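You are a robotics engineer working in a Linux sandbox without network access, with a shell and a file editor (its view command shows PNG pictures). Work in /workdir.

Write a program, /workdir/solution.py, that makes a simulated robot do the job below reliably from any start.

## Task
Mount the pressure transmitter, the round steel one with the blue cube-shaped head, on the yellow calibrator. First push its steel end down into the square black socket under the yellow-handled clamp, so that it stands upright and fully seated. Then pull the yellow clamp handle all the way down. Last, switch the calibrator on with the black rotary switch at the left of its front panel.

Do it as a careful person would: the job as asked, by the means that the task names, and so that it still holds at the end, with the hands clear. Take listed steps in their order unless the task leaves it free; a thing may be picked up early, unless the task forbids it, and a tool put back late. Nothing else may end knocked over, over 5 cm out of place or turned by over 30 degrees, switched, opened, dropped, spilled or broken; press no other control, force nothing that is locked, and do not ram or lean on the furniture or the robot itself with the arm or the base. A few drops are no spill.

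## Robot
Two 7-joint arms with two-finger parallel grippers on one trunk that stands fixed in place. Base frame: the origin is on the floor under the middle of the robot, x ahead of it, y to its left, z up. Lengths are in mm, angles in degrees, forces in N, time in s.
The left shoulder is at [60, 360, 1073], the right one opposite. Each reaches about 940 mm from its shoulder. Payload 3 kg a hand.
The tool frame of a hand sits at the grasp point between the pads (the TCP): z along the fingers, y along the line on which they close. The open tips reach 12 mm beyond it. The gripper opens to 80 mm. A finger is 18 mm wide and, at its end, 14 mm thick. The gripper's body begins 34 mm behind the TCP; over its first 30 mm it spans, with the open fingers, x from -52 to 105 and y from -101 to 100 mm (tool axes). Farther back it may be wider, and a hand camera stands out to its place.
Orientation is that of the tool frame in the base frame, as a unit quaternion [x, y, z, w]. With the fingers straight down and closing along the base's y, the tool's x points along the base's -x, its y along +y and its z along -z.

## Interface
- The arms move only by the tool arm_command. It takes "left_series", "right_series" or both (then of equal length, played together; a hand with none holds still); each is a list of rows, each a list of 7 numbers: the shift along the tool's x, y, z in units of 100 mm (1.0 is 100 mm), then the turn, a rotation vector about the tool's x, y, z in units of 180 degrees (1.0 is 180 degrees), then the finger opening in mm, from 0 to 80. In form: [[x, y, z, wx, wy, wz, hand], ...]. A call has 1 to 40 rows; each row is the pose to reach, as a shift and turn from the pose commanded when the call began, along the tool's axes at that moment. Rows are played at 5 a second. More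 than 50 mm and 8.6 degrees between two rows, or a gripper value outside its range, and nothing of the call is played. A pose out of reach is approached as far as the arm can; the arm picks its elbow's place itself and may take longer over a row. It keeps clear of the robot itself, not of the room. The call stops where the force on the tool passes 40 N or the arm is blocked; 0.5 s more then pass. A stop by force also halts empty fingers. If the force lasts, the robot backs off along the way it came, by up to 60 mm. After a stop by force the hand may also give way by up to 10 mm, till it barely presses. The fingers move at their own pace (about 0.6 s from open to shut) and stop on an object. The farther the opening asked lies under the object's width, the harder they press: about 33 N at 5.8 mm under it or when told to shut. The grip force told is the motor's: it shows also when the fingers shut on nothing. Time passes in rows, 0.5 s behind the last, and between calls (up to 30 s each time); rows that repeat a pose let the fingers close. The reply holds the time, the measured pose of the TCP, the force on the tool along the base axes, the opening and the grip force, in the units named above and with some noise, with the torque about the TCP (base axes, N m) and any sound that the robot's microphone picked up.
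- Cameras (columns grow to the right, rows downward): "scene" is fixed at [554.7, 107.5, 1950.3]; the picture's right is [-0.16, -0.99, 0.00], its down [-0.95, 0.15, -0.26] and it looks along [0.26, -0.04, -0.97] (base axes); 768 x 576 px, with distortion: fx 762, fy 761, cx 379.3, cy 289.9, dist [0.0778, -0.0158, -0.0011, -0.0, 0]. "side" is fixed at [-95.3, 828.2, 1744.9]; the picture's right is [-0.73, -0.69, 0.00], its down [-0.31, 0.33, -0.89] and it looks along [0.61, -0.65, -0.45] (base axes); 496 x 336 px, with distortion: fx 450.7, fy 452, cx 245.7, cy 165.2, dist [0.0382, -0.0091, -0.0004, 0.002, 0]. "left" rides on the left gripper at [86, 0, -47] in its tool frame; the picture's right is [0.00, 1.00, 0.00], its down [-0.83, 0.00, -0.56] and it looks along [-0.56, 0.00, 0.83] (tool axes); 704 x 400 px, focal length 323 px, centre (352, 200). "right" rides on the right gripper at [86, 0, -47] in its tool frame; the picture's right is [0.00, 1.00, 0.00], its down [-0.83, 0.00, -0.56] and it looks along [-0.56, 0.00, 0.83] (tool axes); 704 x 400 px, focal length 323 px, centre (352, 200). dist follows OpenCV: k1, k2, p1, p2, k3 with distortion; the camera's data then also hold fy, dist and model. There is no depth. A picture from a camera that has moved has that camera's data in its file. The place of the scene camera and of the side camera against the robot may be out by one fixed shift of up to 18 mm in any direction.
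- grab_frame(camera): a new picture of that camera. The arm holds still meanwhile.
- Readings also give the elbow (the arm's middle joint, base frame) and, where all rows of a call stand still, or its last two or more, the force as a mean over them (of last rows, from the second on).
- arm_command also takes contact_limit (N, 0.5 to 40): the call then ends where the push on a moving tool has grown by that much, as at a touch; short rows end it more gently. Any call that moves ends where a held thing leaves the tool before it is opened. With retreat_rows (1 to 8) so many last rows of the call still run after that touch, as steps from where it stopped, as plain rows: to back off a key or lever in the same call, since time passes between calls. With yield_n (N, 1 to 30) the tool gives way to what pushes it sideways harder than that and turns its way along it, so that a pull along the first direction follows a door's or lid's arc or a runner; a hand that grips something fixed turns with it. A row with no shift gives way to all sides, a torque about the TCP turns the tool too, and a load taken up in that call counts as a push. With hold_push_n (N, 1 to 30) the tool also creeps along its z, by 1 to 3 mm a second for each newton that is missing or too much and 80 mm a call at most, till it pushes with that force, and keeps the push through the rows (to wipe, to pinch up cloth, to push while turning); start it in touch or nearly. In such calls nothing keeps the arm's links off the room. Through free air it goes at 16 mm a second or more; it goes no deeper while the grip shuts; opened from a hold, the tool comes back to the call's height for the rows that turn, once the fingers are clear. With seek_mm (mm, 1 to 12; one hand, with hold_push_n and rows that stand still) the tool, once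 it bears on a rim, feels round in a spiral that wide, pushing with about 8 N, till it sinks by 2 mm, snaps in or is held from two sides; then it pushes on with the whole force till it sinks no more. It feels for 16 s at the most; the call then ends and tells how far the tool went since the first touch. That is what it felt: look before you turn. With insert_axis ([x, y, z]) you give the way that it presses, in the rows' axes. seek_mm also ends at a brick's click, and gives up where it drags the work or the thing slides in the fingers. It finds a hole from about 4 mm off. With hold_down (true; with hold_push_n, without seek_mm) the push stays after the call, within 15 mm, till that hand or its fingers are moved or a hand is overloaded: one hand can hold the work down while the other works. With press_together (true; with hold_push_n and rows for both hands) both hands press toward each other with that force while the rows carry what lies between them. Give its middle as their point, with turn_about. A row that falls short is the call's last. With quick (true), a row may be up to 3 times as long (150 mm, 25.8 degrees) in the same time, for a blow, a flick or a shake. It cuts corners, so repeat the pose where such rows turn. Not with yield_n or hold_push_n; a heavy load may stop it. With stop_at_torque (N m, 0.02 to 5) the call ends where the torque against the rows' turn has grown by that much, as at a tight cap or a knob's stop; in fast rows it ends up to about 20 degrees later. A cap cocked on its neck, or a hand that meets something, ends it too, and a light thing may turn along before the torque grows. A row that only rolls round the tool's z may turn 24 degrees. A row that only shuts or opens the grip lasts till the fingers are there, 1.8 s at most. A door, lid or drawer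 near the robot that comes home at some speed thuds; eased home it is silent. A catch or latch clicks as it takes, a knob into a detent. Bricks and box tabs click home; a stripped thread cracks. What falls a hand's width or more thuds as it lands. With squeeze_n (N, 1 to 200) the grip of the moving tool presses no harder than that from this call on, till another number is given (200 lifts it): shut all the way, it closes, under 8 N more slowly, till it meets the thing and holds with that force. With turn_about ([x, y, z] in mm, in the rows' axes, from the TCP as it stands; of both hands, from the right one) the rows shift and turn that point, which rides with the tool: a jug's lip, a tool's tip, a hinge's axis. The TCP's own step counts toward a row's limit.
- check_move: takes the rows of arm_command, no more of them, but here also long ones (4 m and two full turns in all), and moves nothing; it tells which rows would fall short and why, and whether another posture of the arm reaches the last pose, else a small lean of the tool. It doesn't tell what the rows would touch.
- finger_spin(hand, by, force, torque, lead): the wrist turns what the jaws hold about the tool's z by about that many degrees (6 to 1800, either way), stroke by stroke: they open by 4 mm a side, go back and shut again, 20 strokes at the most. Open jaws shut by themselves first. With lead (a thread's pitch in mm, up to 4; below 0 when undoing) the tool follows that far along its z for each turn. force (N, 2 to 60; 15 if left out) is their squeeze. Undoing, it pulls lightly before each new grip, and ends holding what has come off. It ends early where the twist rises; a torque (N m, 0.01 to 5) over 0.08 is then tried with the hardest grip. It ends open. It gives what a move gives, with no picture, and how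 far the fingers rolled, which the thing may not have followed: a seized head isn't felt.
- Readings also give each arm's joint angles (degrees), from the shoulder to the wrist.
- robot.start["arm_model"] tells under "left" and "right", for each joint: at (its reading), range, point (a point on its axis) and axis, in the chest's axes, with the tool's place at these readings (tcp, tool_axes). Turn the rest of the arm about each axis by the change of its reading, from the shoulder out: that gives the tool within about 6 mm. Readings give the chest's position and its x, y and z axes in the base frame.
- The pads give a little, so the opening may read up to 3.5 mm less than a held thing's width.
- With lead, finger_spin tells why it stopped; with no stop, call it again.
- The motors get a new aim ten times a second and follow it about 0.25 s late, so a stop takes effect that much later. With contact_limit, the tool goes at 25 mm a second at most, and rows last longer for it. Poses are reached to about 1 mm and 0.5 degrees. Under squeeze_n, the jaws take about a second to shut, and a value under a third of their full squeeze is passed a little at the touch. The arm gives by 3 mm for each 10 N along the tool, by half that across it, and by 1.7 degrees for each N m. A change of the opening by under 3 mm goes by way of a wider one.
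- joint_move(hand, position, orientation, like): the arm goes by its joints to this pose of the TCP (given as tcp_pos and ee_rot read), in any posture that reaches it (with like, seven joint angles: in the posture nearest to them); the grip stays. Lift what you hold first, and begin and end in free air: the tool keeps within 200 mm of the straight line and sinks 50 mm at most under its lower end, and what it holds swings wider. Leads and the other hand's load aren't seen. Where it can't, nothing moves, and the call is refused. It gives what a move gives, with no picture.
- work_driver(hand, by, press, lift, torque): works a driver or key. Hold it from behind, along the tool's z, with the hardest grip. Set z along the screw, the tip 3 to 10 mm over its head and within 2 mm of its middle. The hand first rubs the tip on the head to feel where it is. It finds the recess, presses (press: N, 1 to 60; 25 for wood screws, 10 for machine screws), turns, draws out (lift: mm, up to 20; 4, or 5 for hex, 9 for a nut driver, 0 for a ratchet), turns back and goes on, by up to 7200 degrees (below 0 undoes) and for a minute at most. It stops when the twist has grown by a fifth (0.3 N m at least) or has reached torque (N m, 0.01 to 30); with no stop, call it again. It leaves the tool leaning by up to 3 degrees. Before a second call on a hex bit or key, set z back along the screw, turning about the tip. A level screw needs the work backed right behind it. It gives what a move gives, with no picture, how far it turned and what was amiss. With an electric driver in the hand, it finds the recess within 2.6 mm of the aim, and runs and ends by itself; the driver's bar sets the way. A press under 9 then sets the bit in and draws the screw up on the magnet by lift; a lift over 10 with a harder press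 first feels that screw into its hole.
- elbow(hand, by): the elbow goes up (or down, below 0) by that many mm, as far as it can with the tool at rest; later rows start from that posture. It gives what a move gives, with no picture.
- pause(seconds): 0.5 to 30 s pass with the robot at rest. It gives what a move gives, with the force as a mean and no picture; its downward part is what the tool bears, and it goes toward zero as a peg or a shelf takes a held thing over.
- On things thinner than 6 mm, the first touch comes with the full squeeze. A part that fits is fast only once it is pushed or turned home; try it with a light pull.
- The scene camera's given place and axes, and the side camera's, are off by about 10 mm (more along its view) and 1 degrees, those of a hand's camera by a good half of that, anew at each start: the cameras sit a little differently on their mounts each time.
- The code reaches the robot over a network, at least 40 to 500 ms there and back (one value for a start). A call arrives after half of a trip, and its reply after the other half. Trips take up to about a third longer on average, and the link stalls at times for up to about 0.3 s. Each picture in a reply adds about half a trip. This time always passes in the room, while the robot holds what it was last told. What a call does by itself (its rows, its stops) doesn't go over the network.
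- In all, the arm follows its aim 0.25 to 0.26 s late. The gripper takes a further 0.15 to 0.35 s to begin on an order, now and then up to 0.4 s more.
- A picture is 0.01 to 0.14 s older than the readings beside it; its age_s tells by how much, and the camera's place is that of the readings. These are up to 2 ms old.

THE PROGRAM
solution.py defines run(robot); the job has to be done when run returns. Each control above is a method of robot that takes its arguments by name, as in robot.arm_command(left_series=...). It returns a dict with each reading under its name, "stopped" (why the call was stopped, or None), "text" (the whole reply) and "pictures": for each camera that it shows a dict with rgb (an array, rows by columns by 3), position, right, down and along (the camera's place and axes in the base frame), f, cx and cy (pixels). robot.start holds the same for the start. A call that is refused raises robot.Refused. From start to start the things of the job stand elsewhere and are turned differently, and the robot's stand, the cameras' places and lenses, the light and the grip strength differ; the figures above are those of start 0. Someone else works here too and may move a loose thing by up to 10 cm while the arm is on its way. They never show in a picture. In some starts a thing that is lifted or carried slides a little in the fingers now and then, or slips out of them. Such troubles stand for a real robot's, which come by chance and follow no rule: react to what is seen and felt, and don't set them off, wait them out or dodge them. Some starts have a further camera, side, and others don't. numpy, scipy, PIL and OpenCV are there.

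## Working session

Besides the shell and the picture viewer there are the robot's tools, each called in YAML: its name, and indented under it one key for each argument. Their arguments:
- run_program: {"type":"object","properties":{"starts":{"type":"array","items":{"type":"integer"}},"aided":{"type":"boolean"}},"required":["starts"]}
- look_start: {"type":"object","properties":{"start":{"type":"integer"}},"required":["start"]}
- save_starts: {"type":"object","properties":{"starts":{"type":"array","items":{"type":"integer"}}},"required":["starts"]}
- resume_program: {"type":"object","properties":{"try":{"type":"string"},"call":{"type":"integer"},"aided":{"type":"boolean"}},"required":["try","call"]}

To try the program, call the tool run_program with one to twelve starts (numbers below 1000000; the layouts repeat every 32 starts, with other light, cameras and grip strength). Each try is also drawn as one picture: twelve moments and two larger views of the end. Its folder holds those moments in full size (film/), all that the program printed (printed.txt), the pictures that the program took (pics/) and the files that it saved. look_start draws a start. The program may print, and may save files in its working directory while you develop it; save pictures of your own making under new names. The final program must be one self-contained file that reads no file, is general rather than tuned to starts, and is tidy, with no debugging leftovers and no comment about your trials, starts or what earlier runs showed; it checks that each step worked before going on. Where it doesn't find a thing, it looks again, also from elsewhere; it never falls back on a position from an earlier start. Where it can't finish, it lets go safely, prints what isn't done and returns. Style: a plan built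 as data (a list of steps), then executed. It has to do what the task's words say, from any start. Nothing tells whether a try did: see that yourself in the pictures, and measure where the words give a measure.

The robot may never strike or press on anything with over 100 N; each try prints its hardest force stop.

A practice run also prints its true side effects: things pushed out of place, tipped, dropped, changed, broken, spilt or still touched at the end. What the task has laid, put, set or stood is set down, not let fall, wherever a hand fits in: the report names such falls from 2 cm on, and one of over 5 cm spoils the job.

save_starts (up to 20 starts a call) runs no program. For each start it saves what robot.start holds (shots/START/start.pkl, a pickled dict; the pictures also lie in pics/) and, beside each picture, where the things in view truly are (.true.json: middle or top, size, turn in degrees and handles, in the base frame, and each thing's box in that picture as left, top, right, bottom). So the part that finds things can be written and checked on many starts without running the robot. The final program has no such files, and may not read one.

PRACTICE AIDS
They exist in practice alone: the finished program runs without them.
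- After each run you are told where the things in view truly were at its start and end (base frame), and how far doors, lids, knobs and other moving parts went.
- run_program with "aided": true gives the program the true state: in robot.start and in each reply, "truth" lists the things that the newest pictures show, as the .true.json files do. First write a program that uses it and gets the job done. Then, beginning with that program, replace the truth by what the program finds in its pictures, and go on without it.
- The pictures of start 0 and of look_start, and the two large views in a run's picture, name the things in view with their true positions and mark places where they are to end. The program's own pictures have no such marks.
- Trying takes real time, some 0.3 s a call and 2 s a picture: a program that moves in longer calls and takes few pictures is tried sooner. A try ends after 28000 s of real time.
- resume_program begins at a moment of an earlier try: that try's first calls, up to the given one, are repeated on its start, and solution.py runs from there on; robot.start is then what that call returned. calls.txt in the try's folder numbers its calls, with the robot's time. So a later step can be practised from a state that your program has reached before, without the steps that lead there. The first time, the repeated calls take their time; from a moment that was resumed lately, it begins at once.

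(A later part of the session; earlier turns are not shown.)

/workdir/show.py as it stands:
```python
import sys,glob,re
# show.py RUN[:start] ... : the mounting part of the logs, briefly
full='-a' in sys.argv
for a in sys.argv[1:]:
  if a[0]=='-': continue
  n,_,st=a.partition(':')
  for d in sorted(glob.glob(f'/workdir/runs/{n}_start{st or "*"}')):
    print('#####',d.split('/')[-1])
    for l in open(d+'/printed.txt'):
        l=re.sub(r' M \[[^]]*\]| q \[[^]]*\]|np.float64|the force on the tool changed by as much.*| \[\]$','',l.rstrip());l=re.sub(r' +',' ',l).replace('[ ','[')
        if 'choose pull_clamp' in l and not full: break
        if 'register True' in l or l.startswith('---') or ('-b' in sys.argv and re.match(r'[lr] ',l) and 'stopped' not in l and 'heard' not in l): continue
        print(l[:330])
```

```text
truly, at the end (base frame, mm): pressure transmitter middle [898.0, 91.0, 910.0], turned 105.0 degrees; transmitter port top [898.0, 92.0, 862.0], turned -45.0 degrees; transmitter clamp middle [948.0, 141.0, 1100.0], turned to 85.0 degrees (shut 0.0, open 85.0); loop calibrator power switch middle [936.0, 236.0, 895.0], turned to -0.0 degrees (shut 0.0, open 70.0); transmitter clamp head middle [924.0, 117.0, 1070.0], slid to -0.0 (shut 0.0, open 9.0); loop pressure dial middle [1036.0, 133.0, 900.0], turned to -0.0 degrees (shut 0.0, open 180.0); meter register middle [627.0, 160.0, 873.0], turned -53.0 degrees; register run button middle [826.0, 352.0, 900.0], slid to -0.0 (shut 0.0, open 4.0); register drive spindle middle [708.0, 340.0, 884.0], slid to 0.0 (shut -1.0, open 17.0); data logger middle [941.0, -205.0, 890.0], turned -50.0 degrees; register clamp head middle [688.0, 363.0, 1020.0], slid to -0.0 (shut 0.0, open 9.0); register clamp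 middle [714.0, 389.0, 1050.0], turned to 85.0 degrees (shut 0.0, open 85.0); gas card drawer middle [1036.0, -25.0, 708.0], slid to 0.0 (shut 0.0, open 420.0); meter register middle [524.0, 270.0, 873.0], turned -39.0 degrees; logger read button middle [1205.0, -111.0, 890.0], slid to -0.0 (shut 0.0, open 4.0); register test rig power switch middle [703.0, 469.0, 895.0], turned to -0.0 degrees (shut 0.0, open 70.0)
truly, parts that move: transmitter clamp turns from 0 (shut) to 85 (open) degrees: 85 at the start, 85 to 85 on the way, 85 at the end; loop calibrator power switch turns from 0 (shut) to 70 (open) degrees: -0 at the start, -0 to -0 on the way, -0 at the end; register clamp head slides from 0 (shut) to 9 (open) mm: -0 at the start, -0 to -0 on the way, -0 at the end; register clamp turns from 0 (shut) to 85 (open) degrees: 85 at the start, 85 to 85 on the way, 85 at the end; transmitter clamp head slides from 0 (shut) to 9 (open) mm: -0 at the start, -0 to -0 on the way, -0 at the end; register drive spindle slides from -1 (shut) to 17 (open) mm: 0 at the start, 0 to 0 on the way, 0 at the end; register run button slides from 0 (shut) to 4 (open) mm: -0 at the start, -0 to -0 on the way, -0 at the end; loop pressure dial turns from 0 (shut) to 180 (open) degrees: -0 at the start, -0 to -0 on the way, -0 at the end
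is seated and clamped, and the calibrator is on.
-----------------------------------------------------------------------------------------------------------------------------------------------------------------------------------------------------------------------------------------------------------------------------------------------------------------------------------------------------------------------------------------------------------------------------------------------------------------------------------------------------------------------------------------------------------------------------------------------------------------------------------------------------------------------------------------------------------------------------------------------------------------------------------------------------------------------------------------------------------------------------------------------------------------------------------------------------------------------------------------------------------------------------------------------------------------------------------------------------------------------------------------------------------------------------------------------------------------------------------------------------------------------------------------------------------------------------------------------------------------------------------------------------------------------------------------------------------------------------------------------------------------------------------------------------------------------------------------------------------------------------------------------------------------------------------------------------------------------------------------------------------------------------------------------------------------------------------------------------------------------------------------------------------------------------------------------------------------------------------------------------------------------------------------------------------------------------------------------------------------------------------------------------------------------------------------------------------------------------------------------------------------------------------------------------------------------------------------------------------------------------------------------------------------------------------------------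---------------------------------------------------------------------------------------------------

start 103: the program ran to its end; ended at 198 s after 110 calls; force stops 0; side effects: none; picture: runs/016_start103/film.png
truly, at the start (base frame, mm): pressure transmitter middle [838.0, 146.0, 898.0], turned -117.0 degrees; transmitter port top [792.0, 198.0, 862.0], turned -45.0 degrees; transmitter clamp middle [841.0, 247.0, 1100.0], turned to 85.0 degrees (shut 0.0, open 85.0); loop calibrator power switch middle [830.0, 342.0, 895.0], turned to -0.0 degrees (shut 0.0, open 70.0); register clamp middle [608.0, 495.0, 1050.0], turned to 85.0 degrees (shut 0.0, open 85.0); register clamp head middle [582.0, 469.0, 1020.0], slid to -0.0 (shut 0.0, open 9.0); coil test contact middle [466.0, 692.0, 1082.0], turned to 85.0 degrees (shut 0.0, open 85.0); coil test contact head middle [441.0, 668.0, 1062.0], slid to -0.0 (shut 0.0, open 9.0); meter register middle [765.0, 622.0, 1623.0], turned -43.0 degrees
truly, at the end (base frame, mm): pressure transmitter middle [793.0, 200.0, 910.0], turned 134.0 degrees; transmitter port top [792.0, 198.0, 862.0], turned -45.0 degrees; transmitter clamp middle [841.0, 247.0, 1100.0], turned to 85.0 degrees (shut 0.0, open 85.0); loop calibrator power switch middle [830.0, 342.0, 895.0], turned to -0.0 degrees (shut 0.0, open 70.0); transmitter clamp head middle [817.0, 223.0, 1070.0], slid to -0.0 (shut 0.0, open 9.0); data logger middle [802.0, -10.0, 890.0], turned -50.0 degrees; loop pressure dial middle [930.0, 240.0, 900.0], turned to -0.0 degrees (shut 0.0, open 180.0); meter register middle [521.0, 266.0, 873.0], turned -53.0 degrees; register run button middle [720.0, 459.0, 900.0], slid to -0.0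 (shut 0.0, open 4.0); data logger middle [915.0, -95.0, 890.0], turned -30.0 degrees; register drive spindle middle [602.0, 447.0, 884.0], slid to 0.0 (shut -1.0, open 17.0); gas card drawer middle [930.0, 82.0, 708.0], slid to 0.0 (shut 0.0, open 420.0); register clamp head middle [582.0, 469.0, 1020.0], slid to -0.0 (shut 0.0, open 9.0); register clamp middle [608.0, 495.0, 1050.0], turned to 85.0 degrees (shut 0.0, open 85.0); logger read button middle [1099.0, -5.0, 890.0], slid to -0.0 (shut 0.0, open 4.0); meter register middle [418.0, 376.0, 873.0], turned -39.0 degrees
truly, parts that move: transmitter clamp turns from 0 (shut) to 85 (open) degrees: 85 at the start, 85 to 85 on the way, 85 at the end; loop calibrator power switch turns from 0 (shut) to 70 (open) degrees: -0 at the start, -0 to -0 on the way, -0 at the end; register clamp turns from 0 (shut) to 85 (open) degrees: 85 at the start, 85 to 85 on the way, 85 at the end; register clamp head slides from 0 (shut) to 9 (open) mm: -0 at the start, -0 to -0 on the way, -0 at the end; coil test contact turns from 0 (shut) to 85 (open) degrees: 85 at the start, 85 to 85 on the way, 85 at the end; coil test contact head slides from 0 (shut) to 9 (open) mm: -0 at the start, -0 to -0 on the way, -0 at the end; transmitter clamp head slides from 0 (shut) to 9 (open) mm: -0 at the start, -0 to -0 on the way, -0 at the end; register drive spindle slides from -1 (shut) to 17 (open) mm: 0 at the start, 0 to 0 on the way, 0 at the end
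is seated and clamped, and the calibrator is on.
-----------------------------------------------------------------------------------------------------------------------------------------------------------------------------------------------------------------------------------------------------------------------------------------------------------------------------------------------------------------------------------------------------------------------------------------------------------------------------------------------------------------------------------------------------------------------------------------------------------------------------------------------------------------------------------------------------------------------------------------------------------------------------------------------------------------------------------------------------------------------------------------------------------------------------------------------------------------------------------------------------------------------------------------------------------------------------------------------------------------------------------------------------------------------------------------------------------------------------------------------------------------------------------------------------------------------------------------------------------------------------------------------------------------------------------------------------------------------------------------------------------------------------------------------------------------------------------------------------------------------------------------------------------------------------------------------------------------------------------------------------------------------------------------------------------------------------------------------------------------------------------------------------------------------------------------------------------------------------------------------------------------------------------------------------------------------------------------------------------------------------------------------------------------------------------------------------------------------------------------------------------------------------------------------------------------------------------------------------------------------------------------------------------------------------------------------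---------------------------------------------------------------------------------------------------

start 104: the program ran to its end; ended at 224 s after 110 calls; force stops 0; side effects: none; picture: runs/016_start104/film.png
truly, at the start (base frame, mm): pressure transmitter middle [652.0, -84.0, 898.0], turned -93.0 degrees; transmitter port top [700.0, -170.0, 862.0], turned -90.0 degrees; transmitter clamp middle [770.0, -170.0, 1100.0], turned to 85.0 degrees (shut 0.0, open 85.0); loop calibrator power switch middle [829.0, -95.0, 895.0], turned to -0.0 degrees (shut 0.0, open 70.0); register clamp head middle [743.0, 170.0, 1020.0], slid to -0.0 (shut 0.0, open 9.0); register clamp middle [780.0, 170.0, 1050.0], turned to 85.0 degrees (shut 0.0, open 85.0)
truly, at the end (base frame, mm): pressure transmitter middle [679.0, -237.0, 884.0], turned 67.0 degrees; transmitter port top [700.0, -170.0, 862.0], turned -90.0 degrees; transmitter clamp middle [770.0, -170.0, 1100.0], turned to 85.0 degrees (shut 0.0, open 85.0); loop calibrator power switch middle [829.0, -95.0, 895.0], turned to -0.0 degrees (shut 0.0, open 70.0)
truly, parts that move: transmitter clamp turns from 0 (shut) to 85 (open) degrees: 85 at the start, 85 to 85 on the way, 85 at the end; loop calibrator power switch turns from 0 (shut) to 70 (open) degrees: -0 at the start, -0 to -0 on the way, -0 at the end; register clamp head slides from 0 (shut) to 9 (open) mm: -0 at the start, -0 to -0 on the way, -0 at the end; register clamp turns from 0 (shut) to 85 (open) degrees: 85 at the start, 85 to 85 on the way, 85 at the end; transmitter clamp head slides from 0 (shut) to 9 (open) mm: -0 at the start, -0 to -0 on the way, -0 at the end; loop pressure dial turns from 0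 (shut) to 180 (open) degrees: -0 at the start, -0 to -0 on the way, -0 at the end; logger read button slides from 0 (shut) to 4 (open) mm: -0 at the start, -0 to -0 on the way, -0 at the end; register run button slides from 0 (shut) to 4 (open) mm: -0 at the start, -0 to -0 on the way, -0 at the end
ter
Not done: seat the transmitter in the socket
---------------------------------------------------------------------------------------------------------------------------------------------------------------------------------------------------------------------------------------------------------------------------------------------------------------------------------------------------------------------------------------------------------------------------------------------------------------------------------------------------------------------------------------------------------------------------------------------------------------------------------------------------------------------------------------------------------------------------------------------------------------------------------------------------------------------------------------------------------------------------------------------------------------------------------------------------------------------------------------------------------------------------------------------------------------------------------------------------------------------------------------------------------------------------------------------------------------------------------------------------------------------------------------------------------------------------------------------------------------------------------------------------------------------------------------------------------------------------------------------------------------------------------------------------------------------------------------------------------------------------------------------------------------------------------------------------------------------------------------------------------------------------------------------------------------------------------------------------------------------------------------------------------------------------------------------------------------------------------------------------------------------------------------------------------------------------------------------------------------------------------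-----------------------------------------------------------------------------------------------------------------------------------------------------------------------------------------------------------------------------------------------------------------------------------------------------------------------------------------------------------------------------------------------------------------

start 107: the program ran to its end; ended at 219 s after 107 calls; force stops 0; side effects: none; picture: runs/016_start107/film.png
truly, at the start (base frame, mm): pressure transmitter middle [658.0, -250.0, 898.0], turned -86.0 degrees; transmitter port top [700.0, -170.0, 862.0], turned -90.0 degrees; transmitter clamp middle [770.0, -170.0, 1100.0], turned to 85.0 degrees (shut 0.0, open 85.0); loop calibrator power switch middle [829.0, -95.0, 895.0], turned to -0.0 degrees (shut 0.0, open 70.0); register clamp head middle [743.0, 170.0, 1020.0], slid to -0.0 (shut 0.0, open 9.0); register clamp middle [780.0, 170.0, 1050.0], turned to 85.0 degrees (shut 0.0, open 85.0); transmitter clamp head middle [736.0, -170.0, 1070.0], slid to -0.0 (shut 0.0, open 9.0)
truly, at the end (base frame, mm): pressure transmitter middle [661.0, -84.0, 869.0], turned 115.0 degrees; transmitter port top [700.0, -170.0, 862.0], turned -90.0 degrees; transmitter clamp middle [770.0, -170.0, 1100.0], turned to 85.0 degrees (shut 0.0, open 85.0); loop calibrator power switch middle [829.0, -95.0, 895.0], turned to -0.0 degrees (shut 0.0, open 70.0)
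truly, parts that move: transmitter clamp turns from 0 (shut) to 85 (open) degrees: 85 at the start, 85 to 85 on the way, 85 at the end; loop calibrator power switch turns from 0 (shut) to 70 (open) degrees: -0 at the start, -0 to -0 on the way, -0 at the end; register clamp head slides from 0 (shut) to 9 (open) mm: -0 at the start, -0 to -0 on the way, -0 at the end; register clamp turns from 0 (shut) to 85 (open) degrees: 85 at the start, 85 to 85 on the way, 85 at the end; transmitter clamp head slides from 0 (shut) to 9 (open) mm: -0 at the start, -0 to -0 on the way, -0 at the end; loop pressure dial turns from 0 (shut) to 180 (open) degrees: -0 at the start, -0 to -0 on the way, -0 at the end; logger read button slides from 0 (shut) to 4 (open) mm: -0 at the start, -0 to -0 on the way, -0 at the end; register run button slides from 0 (shut) to 4 (open) mm: -0 at the start, -0 to -0 on the way, -0 at the end
ter
Not done: seat the transmitter in the socket
--------------------------------------------------------------------------------------------------------------------------------------------------------------------------------------------------------------------------------------------------------------------------------------------------------------------------------------------------------------------------------------------------------------------------------------------------------------------------------------------------------------------------------------------------------------------------------------------------------------------------------------------------------------------------------------------------------------------------------------------------------------------------------------------------------------------------------------------------------------------------------------------------------------------------------------------------------------------------------------------------------------------------------------------------------------------------------------------------------------------------------------------------------------------------------------------------------------------------------------------------------------------------------------------------------------------------------------------------------------------------------------------------------------------------------------------------------------------------------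------------------------------------------------------------------------------------------------------------------------------------------------------------------------------------------------------------------------------------------------------------------------------------------------------------------------------------------------------------------------------------------------------------------------------------------------------------------------------------------------------------------------------------------------------------------------------------------------------------------------------------------------------------------------------------------------------------------------------------------------------------------------------------------------------------------------------------------------------------------------------------------------------------------------------------------------------------------------------------------------------------------------------------------------------------------

start 108: the program ran to its end; ended at 218 s after 115 calls; force stops 0; side effects: none; picture: runs/016_start108/film.png
truly, at the start (base frame, mm): pressure transmitter middle [743.0, -255.0, 898.0], turned 27.0 degrees; transmitter port top [700.0, -370.0, 862.0], turned -90.0 degrees; transmitter clamp middle [770.0, -370.0, 1100.0], turned to 85.0 degrees (shut 0.0, open 85.0); loop calibrator power switch middle [829.0, -295.0, 895.0], turned to -0.0 degrees (shut 0.0, open 70.0)
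truly, at the end (base frame, mm): pressure transmitter middle [700.0, -369.0, 910.0], turned -30.0 degrees; transmitter port top [700.0, -370.0, 862.0], turned -90.0 degrees; transmitter clamp middle [770.0, -370.0, 1100.0], turned to 85.0 degrees (shut 0.0, open 85.0); loop calibrator power switch middle [829.0, -295.0, 895.0], turned to -0.0 degrees (shut 0.0, open 70.0); data logger middle [557.0, -432.0, 890.0], turned -89.0 degrees; transmitter clamp head middle [736.0, -370.0, 1070.0], slid to -0.0 (shut 0.0, open 9.0); meter register middle [557.0, -130.0, 873.0], turned -98.0 degrees; loop pressure dial middle [827.0, -438.0, 900.0], turned to -0.0 degrees (shut 0.0, open 180.0); data logger middle [580.0, -586.0, 890.0], turned -75.0 degrees; register run button middle [834.0, -135.0, 900.0], slid to -0.0 (shut 0.0, open 4.0); register drive spindle middle [742.0, -60.0, 884.0], slid to 0.0 (shut -1.0, open 17.0); register clamp head middle [743.0, -30.0, 1020.0], slid to -0.0 (shut 0.0, open 9.0); register clamp middle [780.0, -30.0, 1050.0], turned to 85.0 degrees (shut 0.0, open 85.0); gas card drawer middle [715.0, -550.0, 708.0], slid to 0.0 (shut 0.0, open 420.0); meter register middle [562.0, 20.0, 873.0], turned -84.0 degrees; register test rig power switch middle [829.0, 35.0, 895.0], turned to -0.0 degrees (shut 0.0, open 70.0)
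truly, parts that move: transmitter clamp turns from 0 (shut) to 85 (open) degrees: 85 at the start, 85 to 85 on the way, 85 at the end; loop calibrator power switch turns from 0 (shut) to 70 (open) degrees: -0 at the start, -0 to -0 on the way, -0 at the end; coil test contact head slides from 0 (shut) to 9 (open) mm: -0 at the start, -0 to -0 on the way, -0 at the end; transmitter clamp head slides from 0 (shut) to 9 (open) mm: -0 at the start, -0 to -0 on the way, -0 at the end; loop pressure dial turns from 0 (shut) to 180 (open) degrees: -0 at the start, -0 to -0 on the way, -0 at the end; register clamp head slides from 0 (shut) to 9 (open) mm: -0 at the start, -0 to -0 on the way, -0 at the end; register clamp turns from 0 (shut) to 85 (open) degrees: 85 at the start, 85 to 85 on the way, 85 at the end; register drive spindle slides from -1 (shut) to 17 (open) mm: 0 at the start, 0 to 0 on the way, 0 at the end
is seated and clamped, and the calibrator is on.
---------------------------------------------------------------------------------------------------------------------------------------------------------------------------------------------------------------------------------------------------------------------------------------------------------------------------------------------------------------------------------------------------------------------------------------------------------------------------------------------------------------------------------------------------------------------------------------------------------------------------------------------------------------------------------------------------------------------------------------------------------------------------------------------------------------------------------------------------------------------------------------------------------------------------------------------------------------------------------------------------------------------------------------------------------------------------------------------------------------------------------------------------------------------------------------------------------------------------------------------------------------------------------------------------------------------------------------------------------------------------------------------------------------------------------------------------------------------------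-----------------------------------------------------------------------------------------------------------------------------------------------------------------------------------------------------------------------------------------------------------------------------------------------------------------------------------------------------------------------------------------------------------------------------------------------------------------------------------------------------------------------------------------------------------------------------------------------------------------------------------------------------------------------------------------------------------------------------------------------------------------------------------------------------------------------------------------------------------------------------------------------------------------------------------------------------------------------------------------------------------------------------------------------------------------------

start 110: the program ran to its end; ended at 110 s after 69 calls; force stops 0; side effects: none; picture: runs/016_start110/film.png
truly, at the start (base frame, mm): pressure transmitter middle [661.0, 387.0, 898.0], turned -3.0 degrees; transmitter port top [757.0, 233.0, 862.0], turned -45.0 degrees; transmitter clamp middle [806.0, 283.0, 1100.0], turned to 85.0 degrees (shut 0.0, open 85.0); loop calibrator power switch middle [795.0, 377.0, 895.0], turned to -0.0 degrees (shut 0.0, open 70.0); register clamp middle [573.0, 530.0, 1050.0], turned to 85.0 degrees (shut 0.0, open 85.0); register clamp head middle [547.0, 504.0, 1020.0], slid to -0.0 (shut 0.0, open 9.0)
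truly, at the end (base frame, mm): pressure transmitter middle [757.0, 233.0, 910.0], turned -45.0 degrees; transmitter port top [757.0, 233.0, 862.0], turned -45.0 degrees; transmitter clamp middle [806.0, 283.0, 1100.0], turned to 85.0 degrees (shut 0.0, open 85.0); loop calibrator power switch middle [795.0, 377.0, 895.0], turned to -0.0 degrees (shut 0.0, open 70.0); transmitter clamp head middle [782.0, 259.0, 1070.0], slid to -0.0 (shut 0.0, open 9.0); data logger middle [715.0, 77.0, 890.0], turned -50.0 degrees; loop pressure dial middle [895.0, 275.0, 900.0], turned to -0.0 degrees (shut 0.0, open 180.0); data logger middle [828.0, -8.0, 890.0], turned -30.0 degrees; meter register middle [486.0, 301.0, 873.0], turned -53.0 degrees; register run button middle [685.0, 494.0, 900.0], slid to -0.0 (shut 0.0, open 4.0); register drive spindle middle [567.0, 482.0, 884.0], slid to 0.0 (shut -1.0, open 17.0); gas card drawer middle [895.0, 117.0, 708.0], slid to 0.0 (shut 0.0, open 420.0); register clamp head middle [547.0, 504.0, 1020.0], slid to -0.0 (shut 0.0, open 9.0); register clamp middle [573.0, 530.0, 1050.0], turned to 85.0 degrees (shut 0.0, open 85.0); logger read button middle [1063.0, 31.0, 890.0], slid to -0.0 (shut 0.0, open 4.0); meter register middle [383.0, 411.0, 873.0], turned -39.0 degrees
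truly, parts that move: transmitter clamp turns from 0 (shut) to 85 (open) degrees: 85 at the start, 85 to 85 on the way, 85 at the end; loop calibrator power switch turns from 0 (shut) to 70 (open) degrees: -0 at the start, -0 to -0 on the way, -0 at the end; register clamp turns from 0 (shut) to 85 (open) degrees: 85 at the start, 85 to 85 on the way, 85 at the end; register clamp head slides from 0 (shut) to 9 (open) mm: -0 at the start, -0 to -0 on the way, -0 at the end; transmitter clamp head slides from 0 (shut) to 9 (open) mm: -0 at the start, -0 to -0 on the way, -0 at the end; loop pressure dial turns from 0 (shut) to 180 (open) degrees: -0 at the start, -0 to -0 on the way, -0 at the end; register run button slides from 0 (shut) to 4 (open) mm: -0 at the start, -0 to -0 on the way, -0 at the end; register drive spindle slides from -1 (shut) to 17 (open) mm: 0 at the start, 0 to 0 on the way, 0 at the end
is seated and clamped, and the calibrator is on.
------------------------------------------------------------------------------------------------------------------------------------------------------------------------------------------------------------------------------------------------------------------------------------------------------------------------------------------------------------------------------------------------------------------------------------------------------------------------------------------------------------------------------------------------------------------------------------------------------------------------------------------------------------------------------------------------------------------------------------------------------------------------------------------------------------------------------------------------------------------------------------------------------------------------------------------------------------------------------------------------------------------------------------------------------------------------------------------------------------------------------------------------------------------------------------------------------------------------------------------------------------------------------------------------------------------------------------------------------------------------------------------------------------------------------------------------------------------------------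--------------------------------------------------------------------------------------------------------------------------------------------------------------------------------------------------------------------------------------------------------------------------------------------------------------------------------------------------------------------------------------------------------------------------------------------------------------------------------------------------------------------------------------------------------------------------------------------------------------------------------------------------------------------------------------------------------------------------------------------------------------------------------------------------------------------------------------------------------------------------------------------------------------------------------------------------------------------------------------------------------------------------------------------------------------------

start 111: the program ran to its end; ended at 464 s after 278 calls; force stops 0; side effects: none; picture: runs/016_start111/film.png
truly, at the start (base frame, mm): pressure transmitter middle [644.0, 205.0, 898.0], turned 174.0 degrees; transmitter port top [757.0, 233.0, 862.0], turned -45.0 degrees; transmitter clamp middle [806.0, 283.0, 1100.0], turned to 85.0 degrees (shut 0.0, open 85.0); loop calibrator power switch middle [795.0, 377.0, 895.0], turned to -0.0 degrees (shut 0.0, open 70.0)
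truly, at the end (base frame, mm): pressure transmitter middle [643.0, 182.0, 869.0], turned 134.0 degrees; transmitter port top [757.0, 233.0, 862.0], turned -45.0 degrees; transmitter clamp middle [806.0, 283.0, 1100.0], turned to 85.0 degrees (shut 0.0, open 85.0); loop calibrator power switch middle [795.0, 377.0, 895.0], turned to -0.0 degrees (shut 0.0, open 70.0); meter register middle [486.0, 301.0, 873.0], turned -53.0 degrees; transmitter clamp head middle [782.0, 259.0, 1070.0], slid to -0.0 (shut 0.0, open 9.0); meter register middle [383.0, 411.0, 873.0], turned -39.0 degrees; data logger middle [880.0, -89.0, 890.0], turned -50.0 degrees; register drive spindle middle [567.0, 482.0, 884.0], slid to 0.0 (shut -1.0, open 17.0); loop pressure dial middle [895.0, 275.0, 900.0], turned to -0.0 degrees (shut 0.0, open 180.0); register clamp head middle [547.0, 504.0, 1020.0], slid to -0.0 (shut 0.0, open 9.0); gas card drawer middle [895.0, 117.0, 708.0], slid to 0.0 (shut 0.0, open 420.0); register run button middle [685.0, 494.0, 900.0], slid to -0.0 (shut 0.0, open 4.0)
truly, parts that move: transmitter clamp turns from 0 (shut) to 85 (open) degrees: 85 at the start, 85 to 85 on the way, 85 at the end; loop calibrator power switch turns from 0 (shut) to 70 (open) degrees: -0 at the start, -0 to -0 on the way, -0 at the end; transmitter clamp head slides from 0 (shut) to 9 (open) mm: -0 at the start, -0 to -0 on the way, -0 at the end; register clamp turns from 0 (shut) to 85 (open) degrees: 85 at the start, 85 to 85 on the way, 85 at the end; register clamp head slides from 0 (shut) to 9 (open) mm: -0 at the start, -0 to -0 on the way, -0 at the end; loop pressure dial turns from 0 (shut) to 180 (open) degrees: -0 at the start, -0 to -0 on the way, -0 at the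 end; register drive spindle slides from -1 (shut) to 17 (open) mm: 0 at the start, 0 to 0 on the way, 0 at the end; register run button slides from 0 (shut) to 4 (open) mm: -0 at the start, -0 to -0 on the way, -0 at the end
 []
Not done: seat the transmitter in the socket
-------------------------------------------------------------------------------------------------------------------------------------------------------------------------------------------------------------------------------------------------------------------------------------------------------------------------------------------------------------------------------------------------------------------------------------------------------------------------------------------------------------------------------------------------------------------------------------------------------------------------------------------------------------------------------------------------------------------------------------------------------------------------------------------------------------------------------------------------------------------------------------------------------------------------------------------------------------------------------------------------------------------------------------------------------------------------------------------------------------------------------------------------------------------------------------------------------------------------------------------------------------------------------------------------------------------------------------------------------------------------------------------------------------------------------------------------------------------------------------------------------------------------------------------------------------------------------------------------------------------------------------------------------------------------------------------------------------------------------------------------------------------------------------------------------------------------------------------------------------------------------------------------------------------------------------------------------------------------------------------------------------------------------------------------------------------------------------------------------------------------------------------------------------------------------------------------------------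-------------------------------------------------------------------------------------------------------------------------------------------------------------------------------------------------------------------------------------------------------------------------------------------------------------------------------------

start 113: the program ran to its end; ended at 496 s after 306 calls; force stops 0; side effects: none; picture: runs/016_start113/film.png
truly, at the start (base frame, mm): pressure transmitter middle [840.0, 49.0, 898.0], turned -127.0 degrees; transmitter port top [898.0, 92.0, 862.0], turned -45.0 degrees; transmitter clamp middle [948.0, 141.0, 1100.0], turned to 85.0 degrees (shut 0.0, open 85.0); loop calibrator power switch middle [936.0, 236.0, 895.0], turned to -0.0 degrees (shut 0.0, open 70.0); coil test contact head middle [548.0, 562.0, 1062.0], slid to -0.0 (shut 0.0, open 9.0); coil test contact middle [572.0, 586.0, 1082.0], turned to 85.0 degrees (shut 0.0, open 85.0); register clamp middle [714.0, 389.0, 1050.0], turned to 85.0 degrees (shut 0.0, open 85.0); register clamp head middle [688.0, 363.0, 1020.0], slid to -0.0 (shut 0.0, open 9.0)
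truly, at the end (base frame, mm): pressure transmitter middle [879.0, 82.0, 930.0], turned -82.0 degrees; transmitter port top [898.0, 92.0, 862.0], turned -45.0 degrees; transmitter clamp middle [948.0, 141.0, 1100.0], turned to 85.0 degrees (shut 0.0, open 85.0); loop calibrator power switch middle [936.0, 236.0, 895.0], turned to -0.0 degrees (shut 0.0, open 70.0); transmitter clamp head middle [924.0, 117.0, 1070.0], slid to -0.0 (shut 0.0, open 9.0); loop pressure dial middle [1036.0, 133.0, 900.0], turned to -0.0 degrees (shut 0.0, open 180.0); meter register middle [627.0, 160.0, 873.0], turned -53.0 degrees; register run button middle [826.0, 352.0, 900.0], slid to -0.0 (shut 0.0, open 4.0); register drive spindle middle [708.0, 340.0, 884.0], slid to 0.0 (shut -1.0, open 17.0); data logger middle [921.0, -224.0, 890.0], turned -50.0 degrees; register clamp head middle [688.0, 363.0, 1020.0], slid to -0.0 (shut 0.0, open 9.0); register clamp middle [714.0, 389.0, 1050.0], turned to 85.0 degrees (shut 0.0, open 85.0); gas card drawer middle [1036.0, -25.0, 708.0], slid to 0.0 (shut 0.0, open 420.0); meter register middle [524.0, 270.0, 873.0], turned -39.0 degrees; logger read button middle [1205.0, -111.0, 890.0], slid to -0.0 (shut 0.0, open 4.0); register test rig power switch middle [703.0, 469.0, 895.0], turned to -0.0 degrees (shut 0.0, open 70.0)
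truly, parts that move: transmitter clamp turns from 0 (shut) to 85 (open) degrees: 85 at the start, 85 to 85 on the way, 85 at the end; loop calibrator power switch turns from 0 (shut) to 70 (open) degrees: -0 at the start, -0 to -0 on the way, -0 at the end; coil test contact head slides from 0 (shut) to 9 (open) mm: -0 at the start, -0 to -0 on the way, -0 at the end; coil test contact turns from 0 (shut) to 85 (open) degrees: 85 at the start, 85 to 85 on the way, 85 at the end; register clamp turns from 0 (shut) to 85 (open) degrees: 85 at the start, 85 to 85 on the way, 85 at the end; register clamp head slides from 0 (shut) to 9 (open) mm: -0 at the start, -0 to -0 on the way, -0 at the end; transmitter clamp head slides from 0 (shut) to 9 (open) mm: -0 at the start, -0 to -0 on the way, -0 at the end; register drive spindle slides from -1 (shut) to 17 (open) mm: 0 at the start, 0 to 0 on the way, 0 at the end
 []
Not done: seat the transmitter in the socket
-----------------------------------------------------------------------------------------------------------------------------------------------------------------------------------------------------------------------------------------------------------------------------------------------------------------------------------------------------------------------------------------------------------------------------------------------------------------------------------------------------------------------------------------------------------------------------------------------------------------------------------------------------------------------------------------------------------------------------------------------------------------------------------------------------------------------------------------------------------------------------------------------------------------------------------------------------------------------------------------------------------------------------------------------------------------------------------------------------------------------------------------------------------------------------------------------------------------------------------------------------------------------------------------------------------------------------------------------------------------------------------------------------------------------------------------------------------------------------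---------------------------------------------------------------------------------------------------------------------------------------------------------------------------------------------------------------------------------------------------------------------------------------------------------------------------------------------------------------------------------------------------------------------------------------------------------------------------------------------------------------------------------------------------------------------------------------------------------------------------------------------------------------------------------------------------------------------------------------------------------------------------------------------------------------------------------------------------------------------------------------------------------------------------------------------------------------------------------------------------------------------------------------------------------------------

start 114: the program ran to its end; ended at 110 s after 63 calls; force stops 0; side effects: none; picture: runs/016_start114/film.png
truly, at the start (base frame, mm): pressure transmitter middle [617.0, 91.0, 898.0], turned -155.0 degrees; transmitter port top [757.0, 233.0, 862.0], turned -45.0 degrees; transmitter clamp middle [806.0, 283.0, 1100.0], turned to 85.0 degrees (shut 0.0, open 85.0); loop calibrator power switch middle [795.0, 377.0, 895.0], turned to -0.0 degrees (shut 0.0, open 70.0); register clamp middle [573.0, 530.0, 1050.0], turned to 85.0 degrees (shut 0.0, open 85.0); register clamp head middle [547.0, 504.0, 1020.0], slid to -0.0 (shut 0.0, open 9.0); coil test contact head middle [406.0, 703.0, 1062.0], slid to -0.0 (shut 0.0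, open 9.0); coil test contact middle [430.0, 727.0, 1082.0], turned to 85.0 degrees (shut 0.0, open 85.0)
truly, at the end (base frame, mm): pressure transmitter middle [758.0, 234.0, 910.0], turned -149.0 degrees; transmitter port top [757.0, 233.0, 862.0], turned -45.0 degrees; transmitter clamp middle [806.0, 283.0, 1100.0], turned to 85.0 degrees (shut 0.0, open 85.0); loop calibrator power switch middle [795.0, 377.0, 895.0], turned to -0.0 degrees (shut 0.0, open 70.0); transmitter clamp head middle [782.0, 259.0, 1070.0], slid to -0.0 (shut 0.0, open 9.0); loop pressure dial middle [894.0, 275.0, 900.0], turned to -0.0 degrees (shut 0.0, open 180.0); data logger middle [780.0, 12.0, 890.0], turned -50.0 degrees; meter register middle [486.0, 302.0, 873.0], turned -53.0 degrees; register run button middle [685.0, 494.0, 900.0], slid to -0.0 (shut 0.0, open 4.0); register drive spindle middle [567.0, 482.0, 884.0], slid to 0.0 (shut -1.0, open 17.0); register clamp head middle [547.0, 504.0, 1020.0], slid to -0.0 (shut 0.0, open 9.0); register clamp middle [573.0, 530.0, 1050.0], turned to 85.0 degrees (shut 0.0, open 85.0); data logger middle [893.0, -73.0, 890.0], turned -30.0 degrees; gas card drawer middle [895.0, 117.0, 708.0], slid to 0.0 (shut 0.0, open 420.0); meter register middle [383.0, 411.0, 873.0], turned -39.0 degrees; logger read button middle [1063.0, 31.0, 890.0], slid to -0.0 (shut 0.0, open 4.0)
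truly, parts that move: transmitter clamp turns from 0 (shut) to 85 (open) degrees: 85 at the start, 85 to 85 on the way, 85 at the end; loop calibrator power switch turns from 0 (shut) to 70 (open) degrees: -0 at the start, -0 to -0 on the way, -0 at the end; register clamp turns from 0 (shut) to 85 (open) degrees: 85 at the start, 85 to 85 on the way, 85 at the end; register clamp head slides from 0 (shut) to 9 (open) mm: -0 at the start, -0 to -0 on the way, -0 at the end; coil test contact head slides from 0 (shut) to 9 (open) mm: -0 at the start, -0 to -0 on the way, -0 at the end; coil test contact turns from 0 (shut) to 85 (open) degrees: 85 at the start, 85 to 85 on the way, 85 at the end; transmitter clamp head slides from 0 (shut) to 9 (open) mm: -0 at the start, -0 to -0 on the way, -0 at the end; register drive spindle slides from -1 (shut) to 17 (open) mm: 0 at the start, 0 to 0 on the way, 0 at the end
is seated and clamped, and the calibrator is on.
-----------------------------------------------------------------------------------------------------------------------------------------------------------------------------------------------------------------------------------------------------------------------------------------------------------------------------------------------------------------------------------------------------------------------------------------------------------------------------------------------------------------------------------------------------------------------------------------------------------------------------------------------------------------------------------------------------------------------------------------------------------------------------------------------------------------------------------------------------------------------------------------------------------------------------------------------------------------------------------------------------------------------------------------------------------------------------------------------------------------------------------------------------------------------------------------------------------------------------------------------------------------------------------------------------------------------------------------------------------------------------------------------------------------------------------------------------------------------------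---------------------------------------------------------------------------------------------------------------------------------------------------------------------------------------------------------------------------------------------------------------------------------------------------------------------------------------------------------------------------------------------------------------------------------------------------------------------------------------------------------------------------------------------------------------------------------------------------------------------------------------------------------------------------------------------------------------------------------------------------------------------------------------------------------------------------------------------------------------------------------------------------------------------------------------------------------------------------------------------------------------------------------------------------------------------

start 115: the program ran to its end; ended at 198 s after 110 calls; force stops 0; side effects: none; picture: runs/016_start115/film.png
truly, at the start (base frame, mm): pressure transmitter middle [741.0, 260.0, 898.0], turned 69.0 degrees; transmitter port top [686.0, 304.0, 862.0], turned -45.0 degrees; transmitter clamp middle [735.0, 354.0, 1100.0], turned to 85.0 degrees (shut 0.0, open 85.0); loop calibrator power switch middle [724.0, 448.0, 895.0], turned to -0.0 degrees (shut 0.0, open 70.0); register clamp middle [502.0, 601.0, 1050.0], turned to 85.0 degrees (shut 0.0, open 85.0); register clamp head middle [476.0, 575.0, 1020.0], slid to -0.0 (shut 0.0, open 9.0); transmitter clamp head middle [711.0, 330.0, 1070.0], slid to -0.0 (shut 0.0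, open 9.0)
truly, at the end (base frame, mm): pressure transmitter middle [765.0, 199.0, 870.0], turned 43.0 degrees; transmitter port top [686.0, 304.0, 862.0], turned -45.0 degrees; transmitter clamp middle [735.0, 354.0, 1100.0], turned to 85.0 degrees (shut 0.0, open 85.0); loop calibrator power switch middle [724.0, 448.0, 895.0], turned to -0.0 degrees (shut 0.0, open 70.0); register clamp middle [502.0, 601.0, 1050.0], turned to 85.0 degrees (shut 0.0, open 85.0); register clamp head middle [476.0, 575.0, 1020.0], slid to -0.0 (shut 0.0, open 9.0)
truly, parts that move: transmitter clamp turns from 0 (shut) to 85 (open) degrees: 85 at the start, 85 to 85 on the way, 85 at the end; loop calibrator power switch turns from 0 (shut) to 70 (open) degrees: -0 at the start, -0 to -0 on the way, -0 at the end; register clamp turns from 0 (shut) to 85 (open) degrees: 85 at the start, 85 to 85 on the way, 85 at the end; register clamp head slides from 0 (shut) to 9 (open) mm: -0 at the start, -0 to -0 on the way, -0 at the end; transmitter clamp head slides from 0 (shut) to 9 (open) mm: -0 at the start, -0 to -0 on the way, -0 at the end; loop pressure dial turns from 0 (shut) to 180 (open) degrees: -0 at the start, -0 to -0 on the way, -0 at the end; register run button slides from 0 (shut) to 4 (open) mm: -0 at the start, -0 to -0 on the way, -0 at the end; register drive spindle slides from -1 (shut) to 17 (open) mm: 0 at the start, 0 to 0 on the way, 0 at the end
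ter
Not done: seat the transmitter in the socket
-----------------------------------------------------------------------------------------------------------------------------------------------------------------------------------------------------------------------------------------------------------------------------------------------------------------------------------------------------------------------------------------------------------------------------------------------------------------------------------------------------------------------------------------------------------------------------------------------------------------------------------------------------------------------------------------------------------------------------------------------------------------------------------------------------------------------------------------------------------------------------------------------------------------------------------------------------------------------------------------------------------------------------------------------------------------------------------------------------------------------------------------------------------------------------------------------------------------------------------------------------------------------------------------------------------------------------------------------------------------------------------------------------------------------------------------------------------------------------------------------------------------------------------------------------------------------------------------------------------------------------------------------------------------------------------------------------------------------------------------------------------------------------------------------------------------------------------------------------------------------------------------------------------------------------------------------------------------------------------------------------------------------------------------------------------------------------------------------------------------------------------------------------------------------------------------------------------------------------------------------------------------------------------------------------------------------------------------------------------------------------------------------------------------------------------------------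---------------------------------------------------------------------------------------------------
```

```bash
cd /workdir && for s in 100 101 102 103 104 107 108 110 111 113 114 115; do python show.py 016:$s -b | grep -E "####|INJ|search|seat the|choose|Not done" | cut -c1-170 | head -12; done
```

```text
##### 016_start100
 [3] search [-281.2 218.8 18.6] tilt 91.9 yaw -170 | true centre [-202.7 203.8 49.4] tilt 0 yaw -0 ERR [-30.5 15.1 -32.4]
 [5] search [-202.6 203.2 0.1] tilt 0.1 yaw -1 | true centre [-203.2 203.6 49.3] tilt 0 yaw -0 ERR [0.6 -0.3 -1.3]
 choose plan_transfer ('left', (25.7), 6.7, 0.8)
INJECTED DROP at [-82.2 12.2 39.6]
seat the transmitter in the socket: the left hand was stopped: injected
 [9] search [-82.9 11.6 12. ] tilt 0.0 yaw 1 | true centre [-81.1 14.1 48. ] tilt 0 yaw -0 ERR [-1.8 -2.4 12. ]
 [11] search [-80.9 13.8 0.4] tilt 0.0 yaw -1 | true centre [-81. 13.8 48.3] tilt 0 yaw -0 ERR [0.1 0.1 0.1]
 choose plan_transfer ('left', (38.5), 18.0, 1.2)
##### 016_start101
 [3] search [-26.7 -16.5 18.7] tilt 91.9 yaw -169 | true centre [-33.4 78. 50.1] tilt 0 yaw -167 ERR [-2.3 -47.4 -33. ]
 [5] search [-33.7 78.6 0.4] tilt 0.0 yaw -166 | true centre [-33.2 78. 50.3] tilt 0 yaw -167 ERR [-0.6 0.5 -1.9]
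 choose plan_transfer ('right', (39.3), 18.0, 1.3)
INJECTED DROP at [-28.3 64.7 41.9]
seat the transmitter in the socket: the right hand was stopped: injected
 [9] search [-31.1 93.1 21.6] tilt 94.2 yaw -177 | true centre [-32.3 141.1 20.1] tilt 90 yaw -86 ERR [-1.1 -0.3 -2. ]
 [11] search [-31.1 93.5 21.9] tilt 92.5 yaw -177 | true centre [-32.4 141.1 20.3] tilt 90 yaw -86 ERR [-0.9 0.3 -0.6]
 choose plan_transfer None
 choose plan_transfer ('left', (-3.8), 6.3, 33.5)
 choose plan_transfer ('left', (33.8), 18.0, 5.5)
##### 016_start102
 [3] search [-100.4 -52.5 0. ] tilt 0.0 yaw -92 | true centre [-99.5 -52.6 48.7] tilt 0 yaw -92 ERR [-0.9 0.2 -0.7]
 [5] search [-100.3 -52.9 1. ] tilt 0.0 yaw -92 | true centre [-99.4 -52.4 48.9] tilt 0 yaw -92 ERR [-0.9 -0.5 0.1]
 choose plan_transfer ('left', (29.7), 9.8, 2.4)
INJECTED DROP at [-91.9 -30.4 41.9]
seat the transmitter in the socket: the left hand was stopped: injected
 [9] search [-94.3 -33.1 0. ] tilt 0.0 yaw -73 | true centre [-94.6 -33. 48.2] tilt 0 yaw -72 ERR [0.3 -0.1 -0.1]
 [11] search [-94.2 -33.5 0.9] tilt 0.0 yaw -71 | true centre [-94.5 -33.1 48.4] tilt 0 yaw -72 ERR [0.3 -0.4 0.5]
 choose plan_transfer ('left', (32.9), 18.0, 7.5)
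##### 016_start103
 [3] search [-3.5 -69.1 -0. ] tilt 0.0 yaw 107 | true centre [-4.2 -69.6 48.6] tilt 0 yaw 108 ERR [0.7 0.6 -0.6]
 [5] search [-3.7 -69.4 0.2] tilt 0.1 yaw 108 | true centre [-4.3 -69.8 48.6] tilt 0 yaw 108 ERR [0.6 0.4 -0.3]
 choose plan_transfer ('left', (29.7), 18.0, 10.7)
 choose plan_transfer ('left', (37.5), 13.7, 0.2)
INJECTED DROP at [-5.2 -56.4 40.6]
seat the transmitter in the socket: the left hand was stopped: injected
 [10] search [32.7 -89.7 21.2] tilt 93.8 yaw -82 | true centre [-15.3 -96.1 19.7] tilt 90 yaw -173 ERR [0.5 0.2 -1.8]
 [12] search [32.4 -90.1 21.6] tilt 92.1 yaw -10 | true centre [-15.6 -96.1 20.2] tilt 90 yaw -173 ERR [0.4 -0.1 -0.3]
 choose plan_transfer None
 choose plan_transfer None
seat the transmitter in the socket: no hand has a way with the transmitter
##### 016_start104
 [3] search [-47.7 85.7 -0. ] tilt 0.0 yaw 178 | true centre [-48.8 84.7 50.3] tilt 0 yaw 177 ERR [1.1 1. -2.3]
 [5] search [-47.9 86.1 0.5] tilt 0.0 yaw 177 | true centre [-48.8 85.1 50.1] tilt 0 yaw 177 ERR [1. 1. -1.7]
 choose plan_transfer ('right', (36.8), 18.0, 2.3)
INJECTED DROP at [-21. 36. 40.3]
seat the transmitter in the socket: the right hand was stopped: injected
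 [9] search [8.9 -34.3 20.1] tilt 93.0 yaw 147 | true centre [-21.7 -67.3 35.2] tilt 116 yaw -23 ERR [4.4 -7.1 -17.6]
 [11] search [-3.6 -28. 53.1] tilt 113.5 yaw 156 | true centre [-21.7 -67.5 35.4] tilt 116 yaw -23 ERR [0.2 -0.7 -1.5]
 choose plan_transfer None
 choose plan_transfer None
seat the transmitter in the socket: no hand has a way with the transmitter
 [12] search [9. -34.3 20. ] tilt 92.9 yaw 147 | true centre [-21.7 -67.5 35.4] tilt 116 yaw -23 ERR [4.5 -6.9 -17.9]
##### 016_start107
 [3] search [-41.3 -80.3 -0. ] tilt 0.0 yaw -88 | true centre [-42. -80.6 50.6] tilt 0 yaw -176 ERR [0.7 0.3 -2.6]
 [5] search [-41.6 -80.2 0.4] tilt 0.1 yaw -177 | true centre [-42.2 -80.8 50.6] tilt 0 yaw -176 ERR [0.6 0.6 -2.3]
 choose plan_transfer ('right', (38.0), 18.0, 1.2)
INJECTED DROP at [-19.2 -33.8 40.8]
seat the transmitter in the socket: the right hand was stopped: injected
 [9] search [-81.9 65.5 19.4] tilt 92.3 yaw -63 | true centre [-39.7 85.2 20.3] tilt 90 yaw 25 ERR [0.6 1.9 -2.8]
 [11] search [-82.3 65.5 21.5] tilt 91.9 yaw -64 | true centre [-39.7 85.2 20.5] tilt 90 yaw 25 ERR [0.5 1.4 -0.5]
 choose plan_transfer None
 choose plan_transfer None
seat the transmitter in the socket: no hand has a way with the transmitter
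 [12] search [-82. 65.6 19.7] tilt 92.5 yaw -63 | true centre [-39.8 85.2 20.5] tilt 90 yaw 25 ERR [0.6 2. -2.9]
##### 016_start108
 [3] search [43.7 114.9 -0. ] tilt 0.0 yaw 28 | true centre [43.7 113.9 50. ] tilt 0 yaw -63 ERR [-0.1 0.9 -2. ]
 [5] search [43.5 115.1 0.5] tilt 0.0 yaw -63 | true centre [43.9 114.3 50.1] tilt 0 yaw -63 ERR [-0.4 0.8 -1.6]
 choose plan_transfer ('right', (32.3), 11.4, 1.6)
INJECTED DROP at [29.2 77.4 42.5]
seat the transmitter in the socket: the right hand was stopped: injected
 [9] search [29.9 80.4 -0. ] tilt 0.0 yaw -47 | true centre [30.8 80.1 49.3] tilt 0 yaw -48 ERR [-0.9 0.3 -1.4]
 [11] search [30. 81.2 0.5] tilt 0.0 yaw -48 | true centre [30.7 80.2 49.5] tilt 0 yaw -48 ERR [-0.7 0.9 -1. ]
 choose plan_transfer ('right', (29.1), 9.8, 2.0)
seat the transmitter in the socket: the transmitter is not in the hand as it should be
 [16] search [-110.6 -8.2 17.1] tilt 91.1 yaw 11 | true centre [-99. -53.9 20.4] tilt 90 yaw -78 ERR [-2.7 -1.4 -4.3]
 [18] search NONE | true centre [-99.2 -53.8 20.5] tilt 90 yaw -78
##### 016_start110
 [3] search [41.5 176.3 -0. ] tilt 0.0 yaw -138 | true centre [40.4 177.4 47.4] tilt 0 yaw -138 ERR [1.1 -1. 0.6]
 [5] search [41.5 176. 0.4] tilt 0.1 yaw -138 | true centre [41. 177.2 47.7] tilt 0 yaw -138 ERR [0.5 -1.1 0.7]
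 choose plan_transfer ('left', (34.3), 18.0, 5.0)
INJECTED DROP at [-4.5 106. 41.5]
seat the transmitter in the socket: the left hand was stopped: injected
 [9] search [-5.6 105. 12. ] tilt 0.0 yaw -165 | true centre [-6. 102.9 47.5] tilt 0 yaw -165 ERR [0.5 2.1 12.5]
 [11] search [-5.5 101.7 0.3] tilt 0.1 yaw -165 | true centre [-6.4 102.9 47.4] tilt 0 yaw -165 ERR [0.9 -1.2 0.9]
 choose plan_transfer ('left', (38.2), 18.0, 1.4)
##### 016_start111
 [3] search NONE | true centre [-99.7 60.3 49. ] tilt 0 yaw 39
 [5] search [-99.2 60.3 0.1] tilt 0.0 yaw 43 | true centre [-99.9 60.3 49.4] tilt 0 yaw 39 ERR [0.7 0. -1.3]
 choose plan_transfer ('left', (37.2), 18.0, 1.6)
INJECTED DROP at [-50.1 29.7 40.1]
seat the transmitter in the socket: the left hand was stopped: injected
 [9] search NONE | true centre [-117.2 44.6 19.2] tilt 90 yaw -1
 [11] search NONE | true centre [-117.3 44.6 19.3] tilt 90 yaw -1
 [14] search [-69.5 43.4 20.6] tilt 91.2 yaw -67 | true centre [-117.2 44.5 19.4] tilt 90 yaw -1 ERR [-0.2 -0.5 0.2]
 choose plan_transfer ('left', (25.8), 10.6, 7.8)
seat the transmitter in the socket: the transmitter is no longer where it was
 [17] search [93.6 290.2 20.6] tilt 93.3 yaw -72 | true centre [-117.3 44.6 19.1] tilt 90 yaw -1 ERR [207.3 293.4 -1.2]
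##### 016_start113
 [3] search [-70.3 10.2 -0. ] tilt 0.0 yaw -86 | true centre [-71.8 10.7 48.6] tilt 0 yaw 98 ERR [1.4 -0.4 -0.6]
 [5] search [-70.4 10.4 0. ] tilt 0.0 yaw 98 | true centre [-72. 10.9 48.2] tilt 0 yaw 98 ERR [1.6 -0.5 -0.2]
 choose plan_transfer ('left', (30.7), 18.0, 7.6)
INJECTED DROP at [-16.8 3.3 39.3]
seat the transmitter in the socket: the left hand was stopped: injected
 [9] search [-16. 1.6 0. ] tilt 0.0 yaw 134 | true centre [-21.1 6.7 80. ] tilt 0 yaw 143 ERR [5.1 -5.1 -32. ]
 [11] search NONE | true centre [-21. 6.7 80. ] tilt 0 yaw 143
 [14] search NONE | true centre [-21.1 6.6 80.1] tilt 0 yaw 143
 [17] search [-2.3 -4.5 12.3] tilt 0.0 yaw 150 | true centre [-21.2 6.6 80.3] tilt 0 yaw 143 ERR [18.8 -11.1 -20.1]
 choose plan_transfer ('left', (36.8), 18.0, 3.8)
seat the transmitter in the socket: the transmitter is no longer where it was
##### 016_start114
 [3] search [-286.8 3.7 19.7] tilt 92.6 yaw 72 | true centre [-200.3 -0.7 48.4] tilt 0 yaw 70 ERR [-40.9 -10.3 -30.9]
 [5] search [-199.9 -2. 0.3] tilt 0.0 yaw 73 | true centre [-200.5 -0.7 48.2] tilt 0 yaw 70 ERR [0.6 -1.3 0.1]
 choose plan_transfer ('left', (33.8), 12.9, 1.4)
INJECTED DROP at [-58.8 -0.2 38.9]
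seat the transmitter in the socket: the left hand was stopped: injected
 [9] search [-75.2 32.1 21.9] tilt 94.0 yaw -103 | true centre [-122.6 44.4 19.2] tilt 90 yaw -14 ERR [0.8 -1.4 -0.7]
 [11] search [-75.2 32.1 21.5] tilt 93.8 yaw -104 | true centre [-122.5 44.5 19.4] tilt 90 yaw -14 ERR [0.7 -1.2 -1.1]
 choose plan_transfer ('left', (16.0), 6.2, 12.8)
 choose plan_transfer ('left', (28.4), 7.0, 2.6)
##### 016_start115
 [3] search [7.6 -70.3 -0. ] tilt 0.0 yaw -70 | true centre [7.3 -70.1 48.6] tilt 0 yaw -66 ERR [0.3 -0.2 -0.6]
 [5] search [8.3 -70.3 0.2] tilt 0.0 yaw -65 | true centre [7.4 -70.3 48.6] tilt 0 yaw -66 ERR [0.9 -0. -0.3]
 choose plan_transfer ('left', (29.1), 18.0, 10.8)
INJECTED DROP at [-5.7 -59.5 42.1]
seat the transmitter in the socket: the left hand was stopped: injected
 [9] search [-15.9 -83.8 18. ] tilt 91.8 yaw 59 | true centre [-18.6 -130. 19.5] tilt 90 yaw -92 ERR [0.5 -1.7 -3. ]
 [11] search [-16.3 -83.1 20.5] tilt 91.1 yaw 34 | true centre [-18.8 -130.2 20. ] tilt 90 yaw -92 ERR [0.7 -0.9 -0.4]
 choose plan_transfer None
 choose plan_transfer None
seat the transmitter in the socket: no hand has a way with the transmitter
 [12] search [-16.1 -83.9 17.8] tilt 91.6 yaw 59 | true centre [-18.8 -130.2 20. ] tilt 90 yaw -92 ERR [0.6 -1.6 -3.5]
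```

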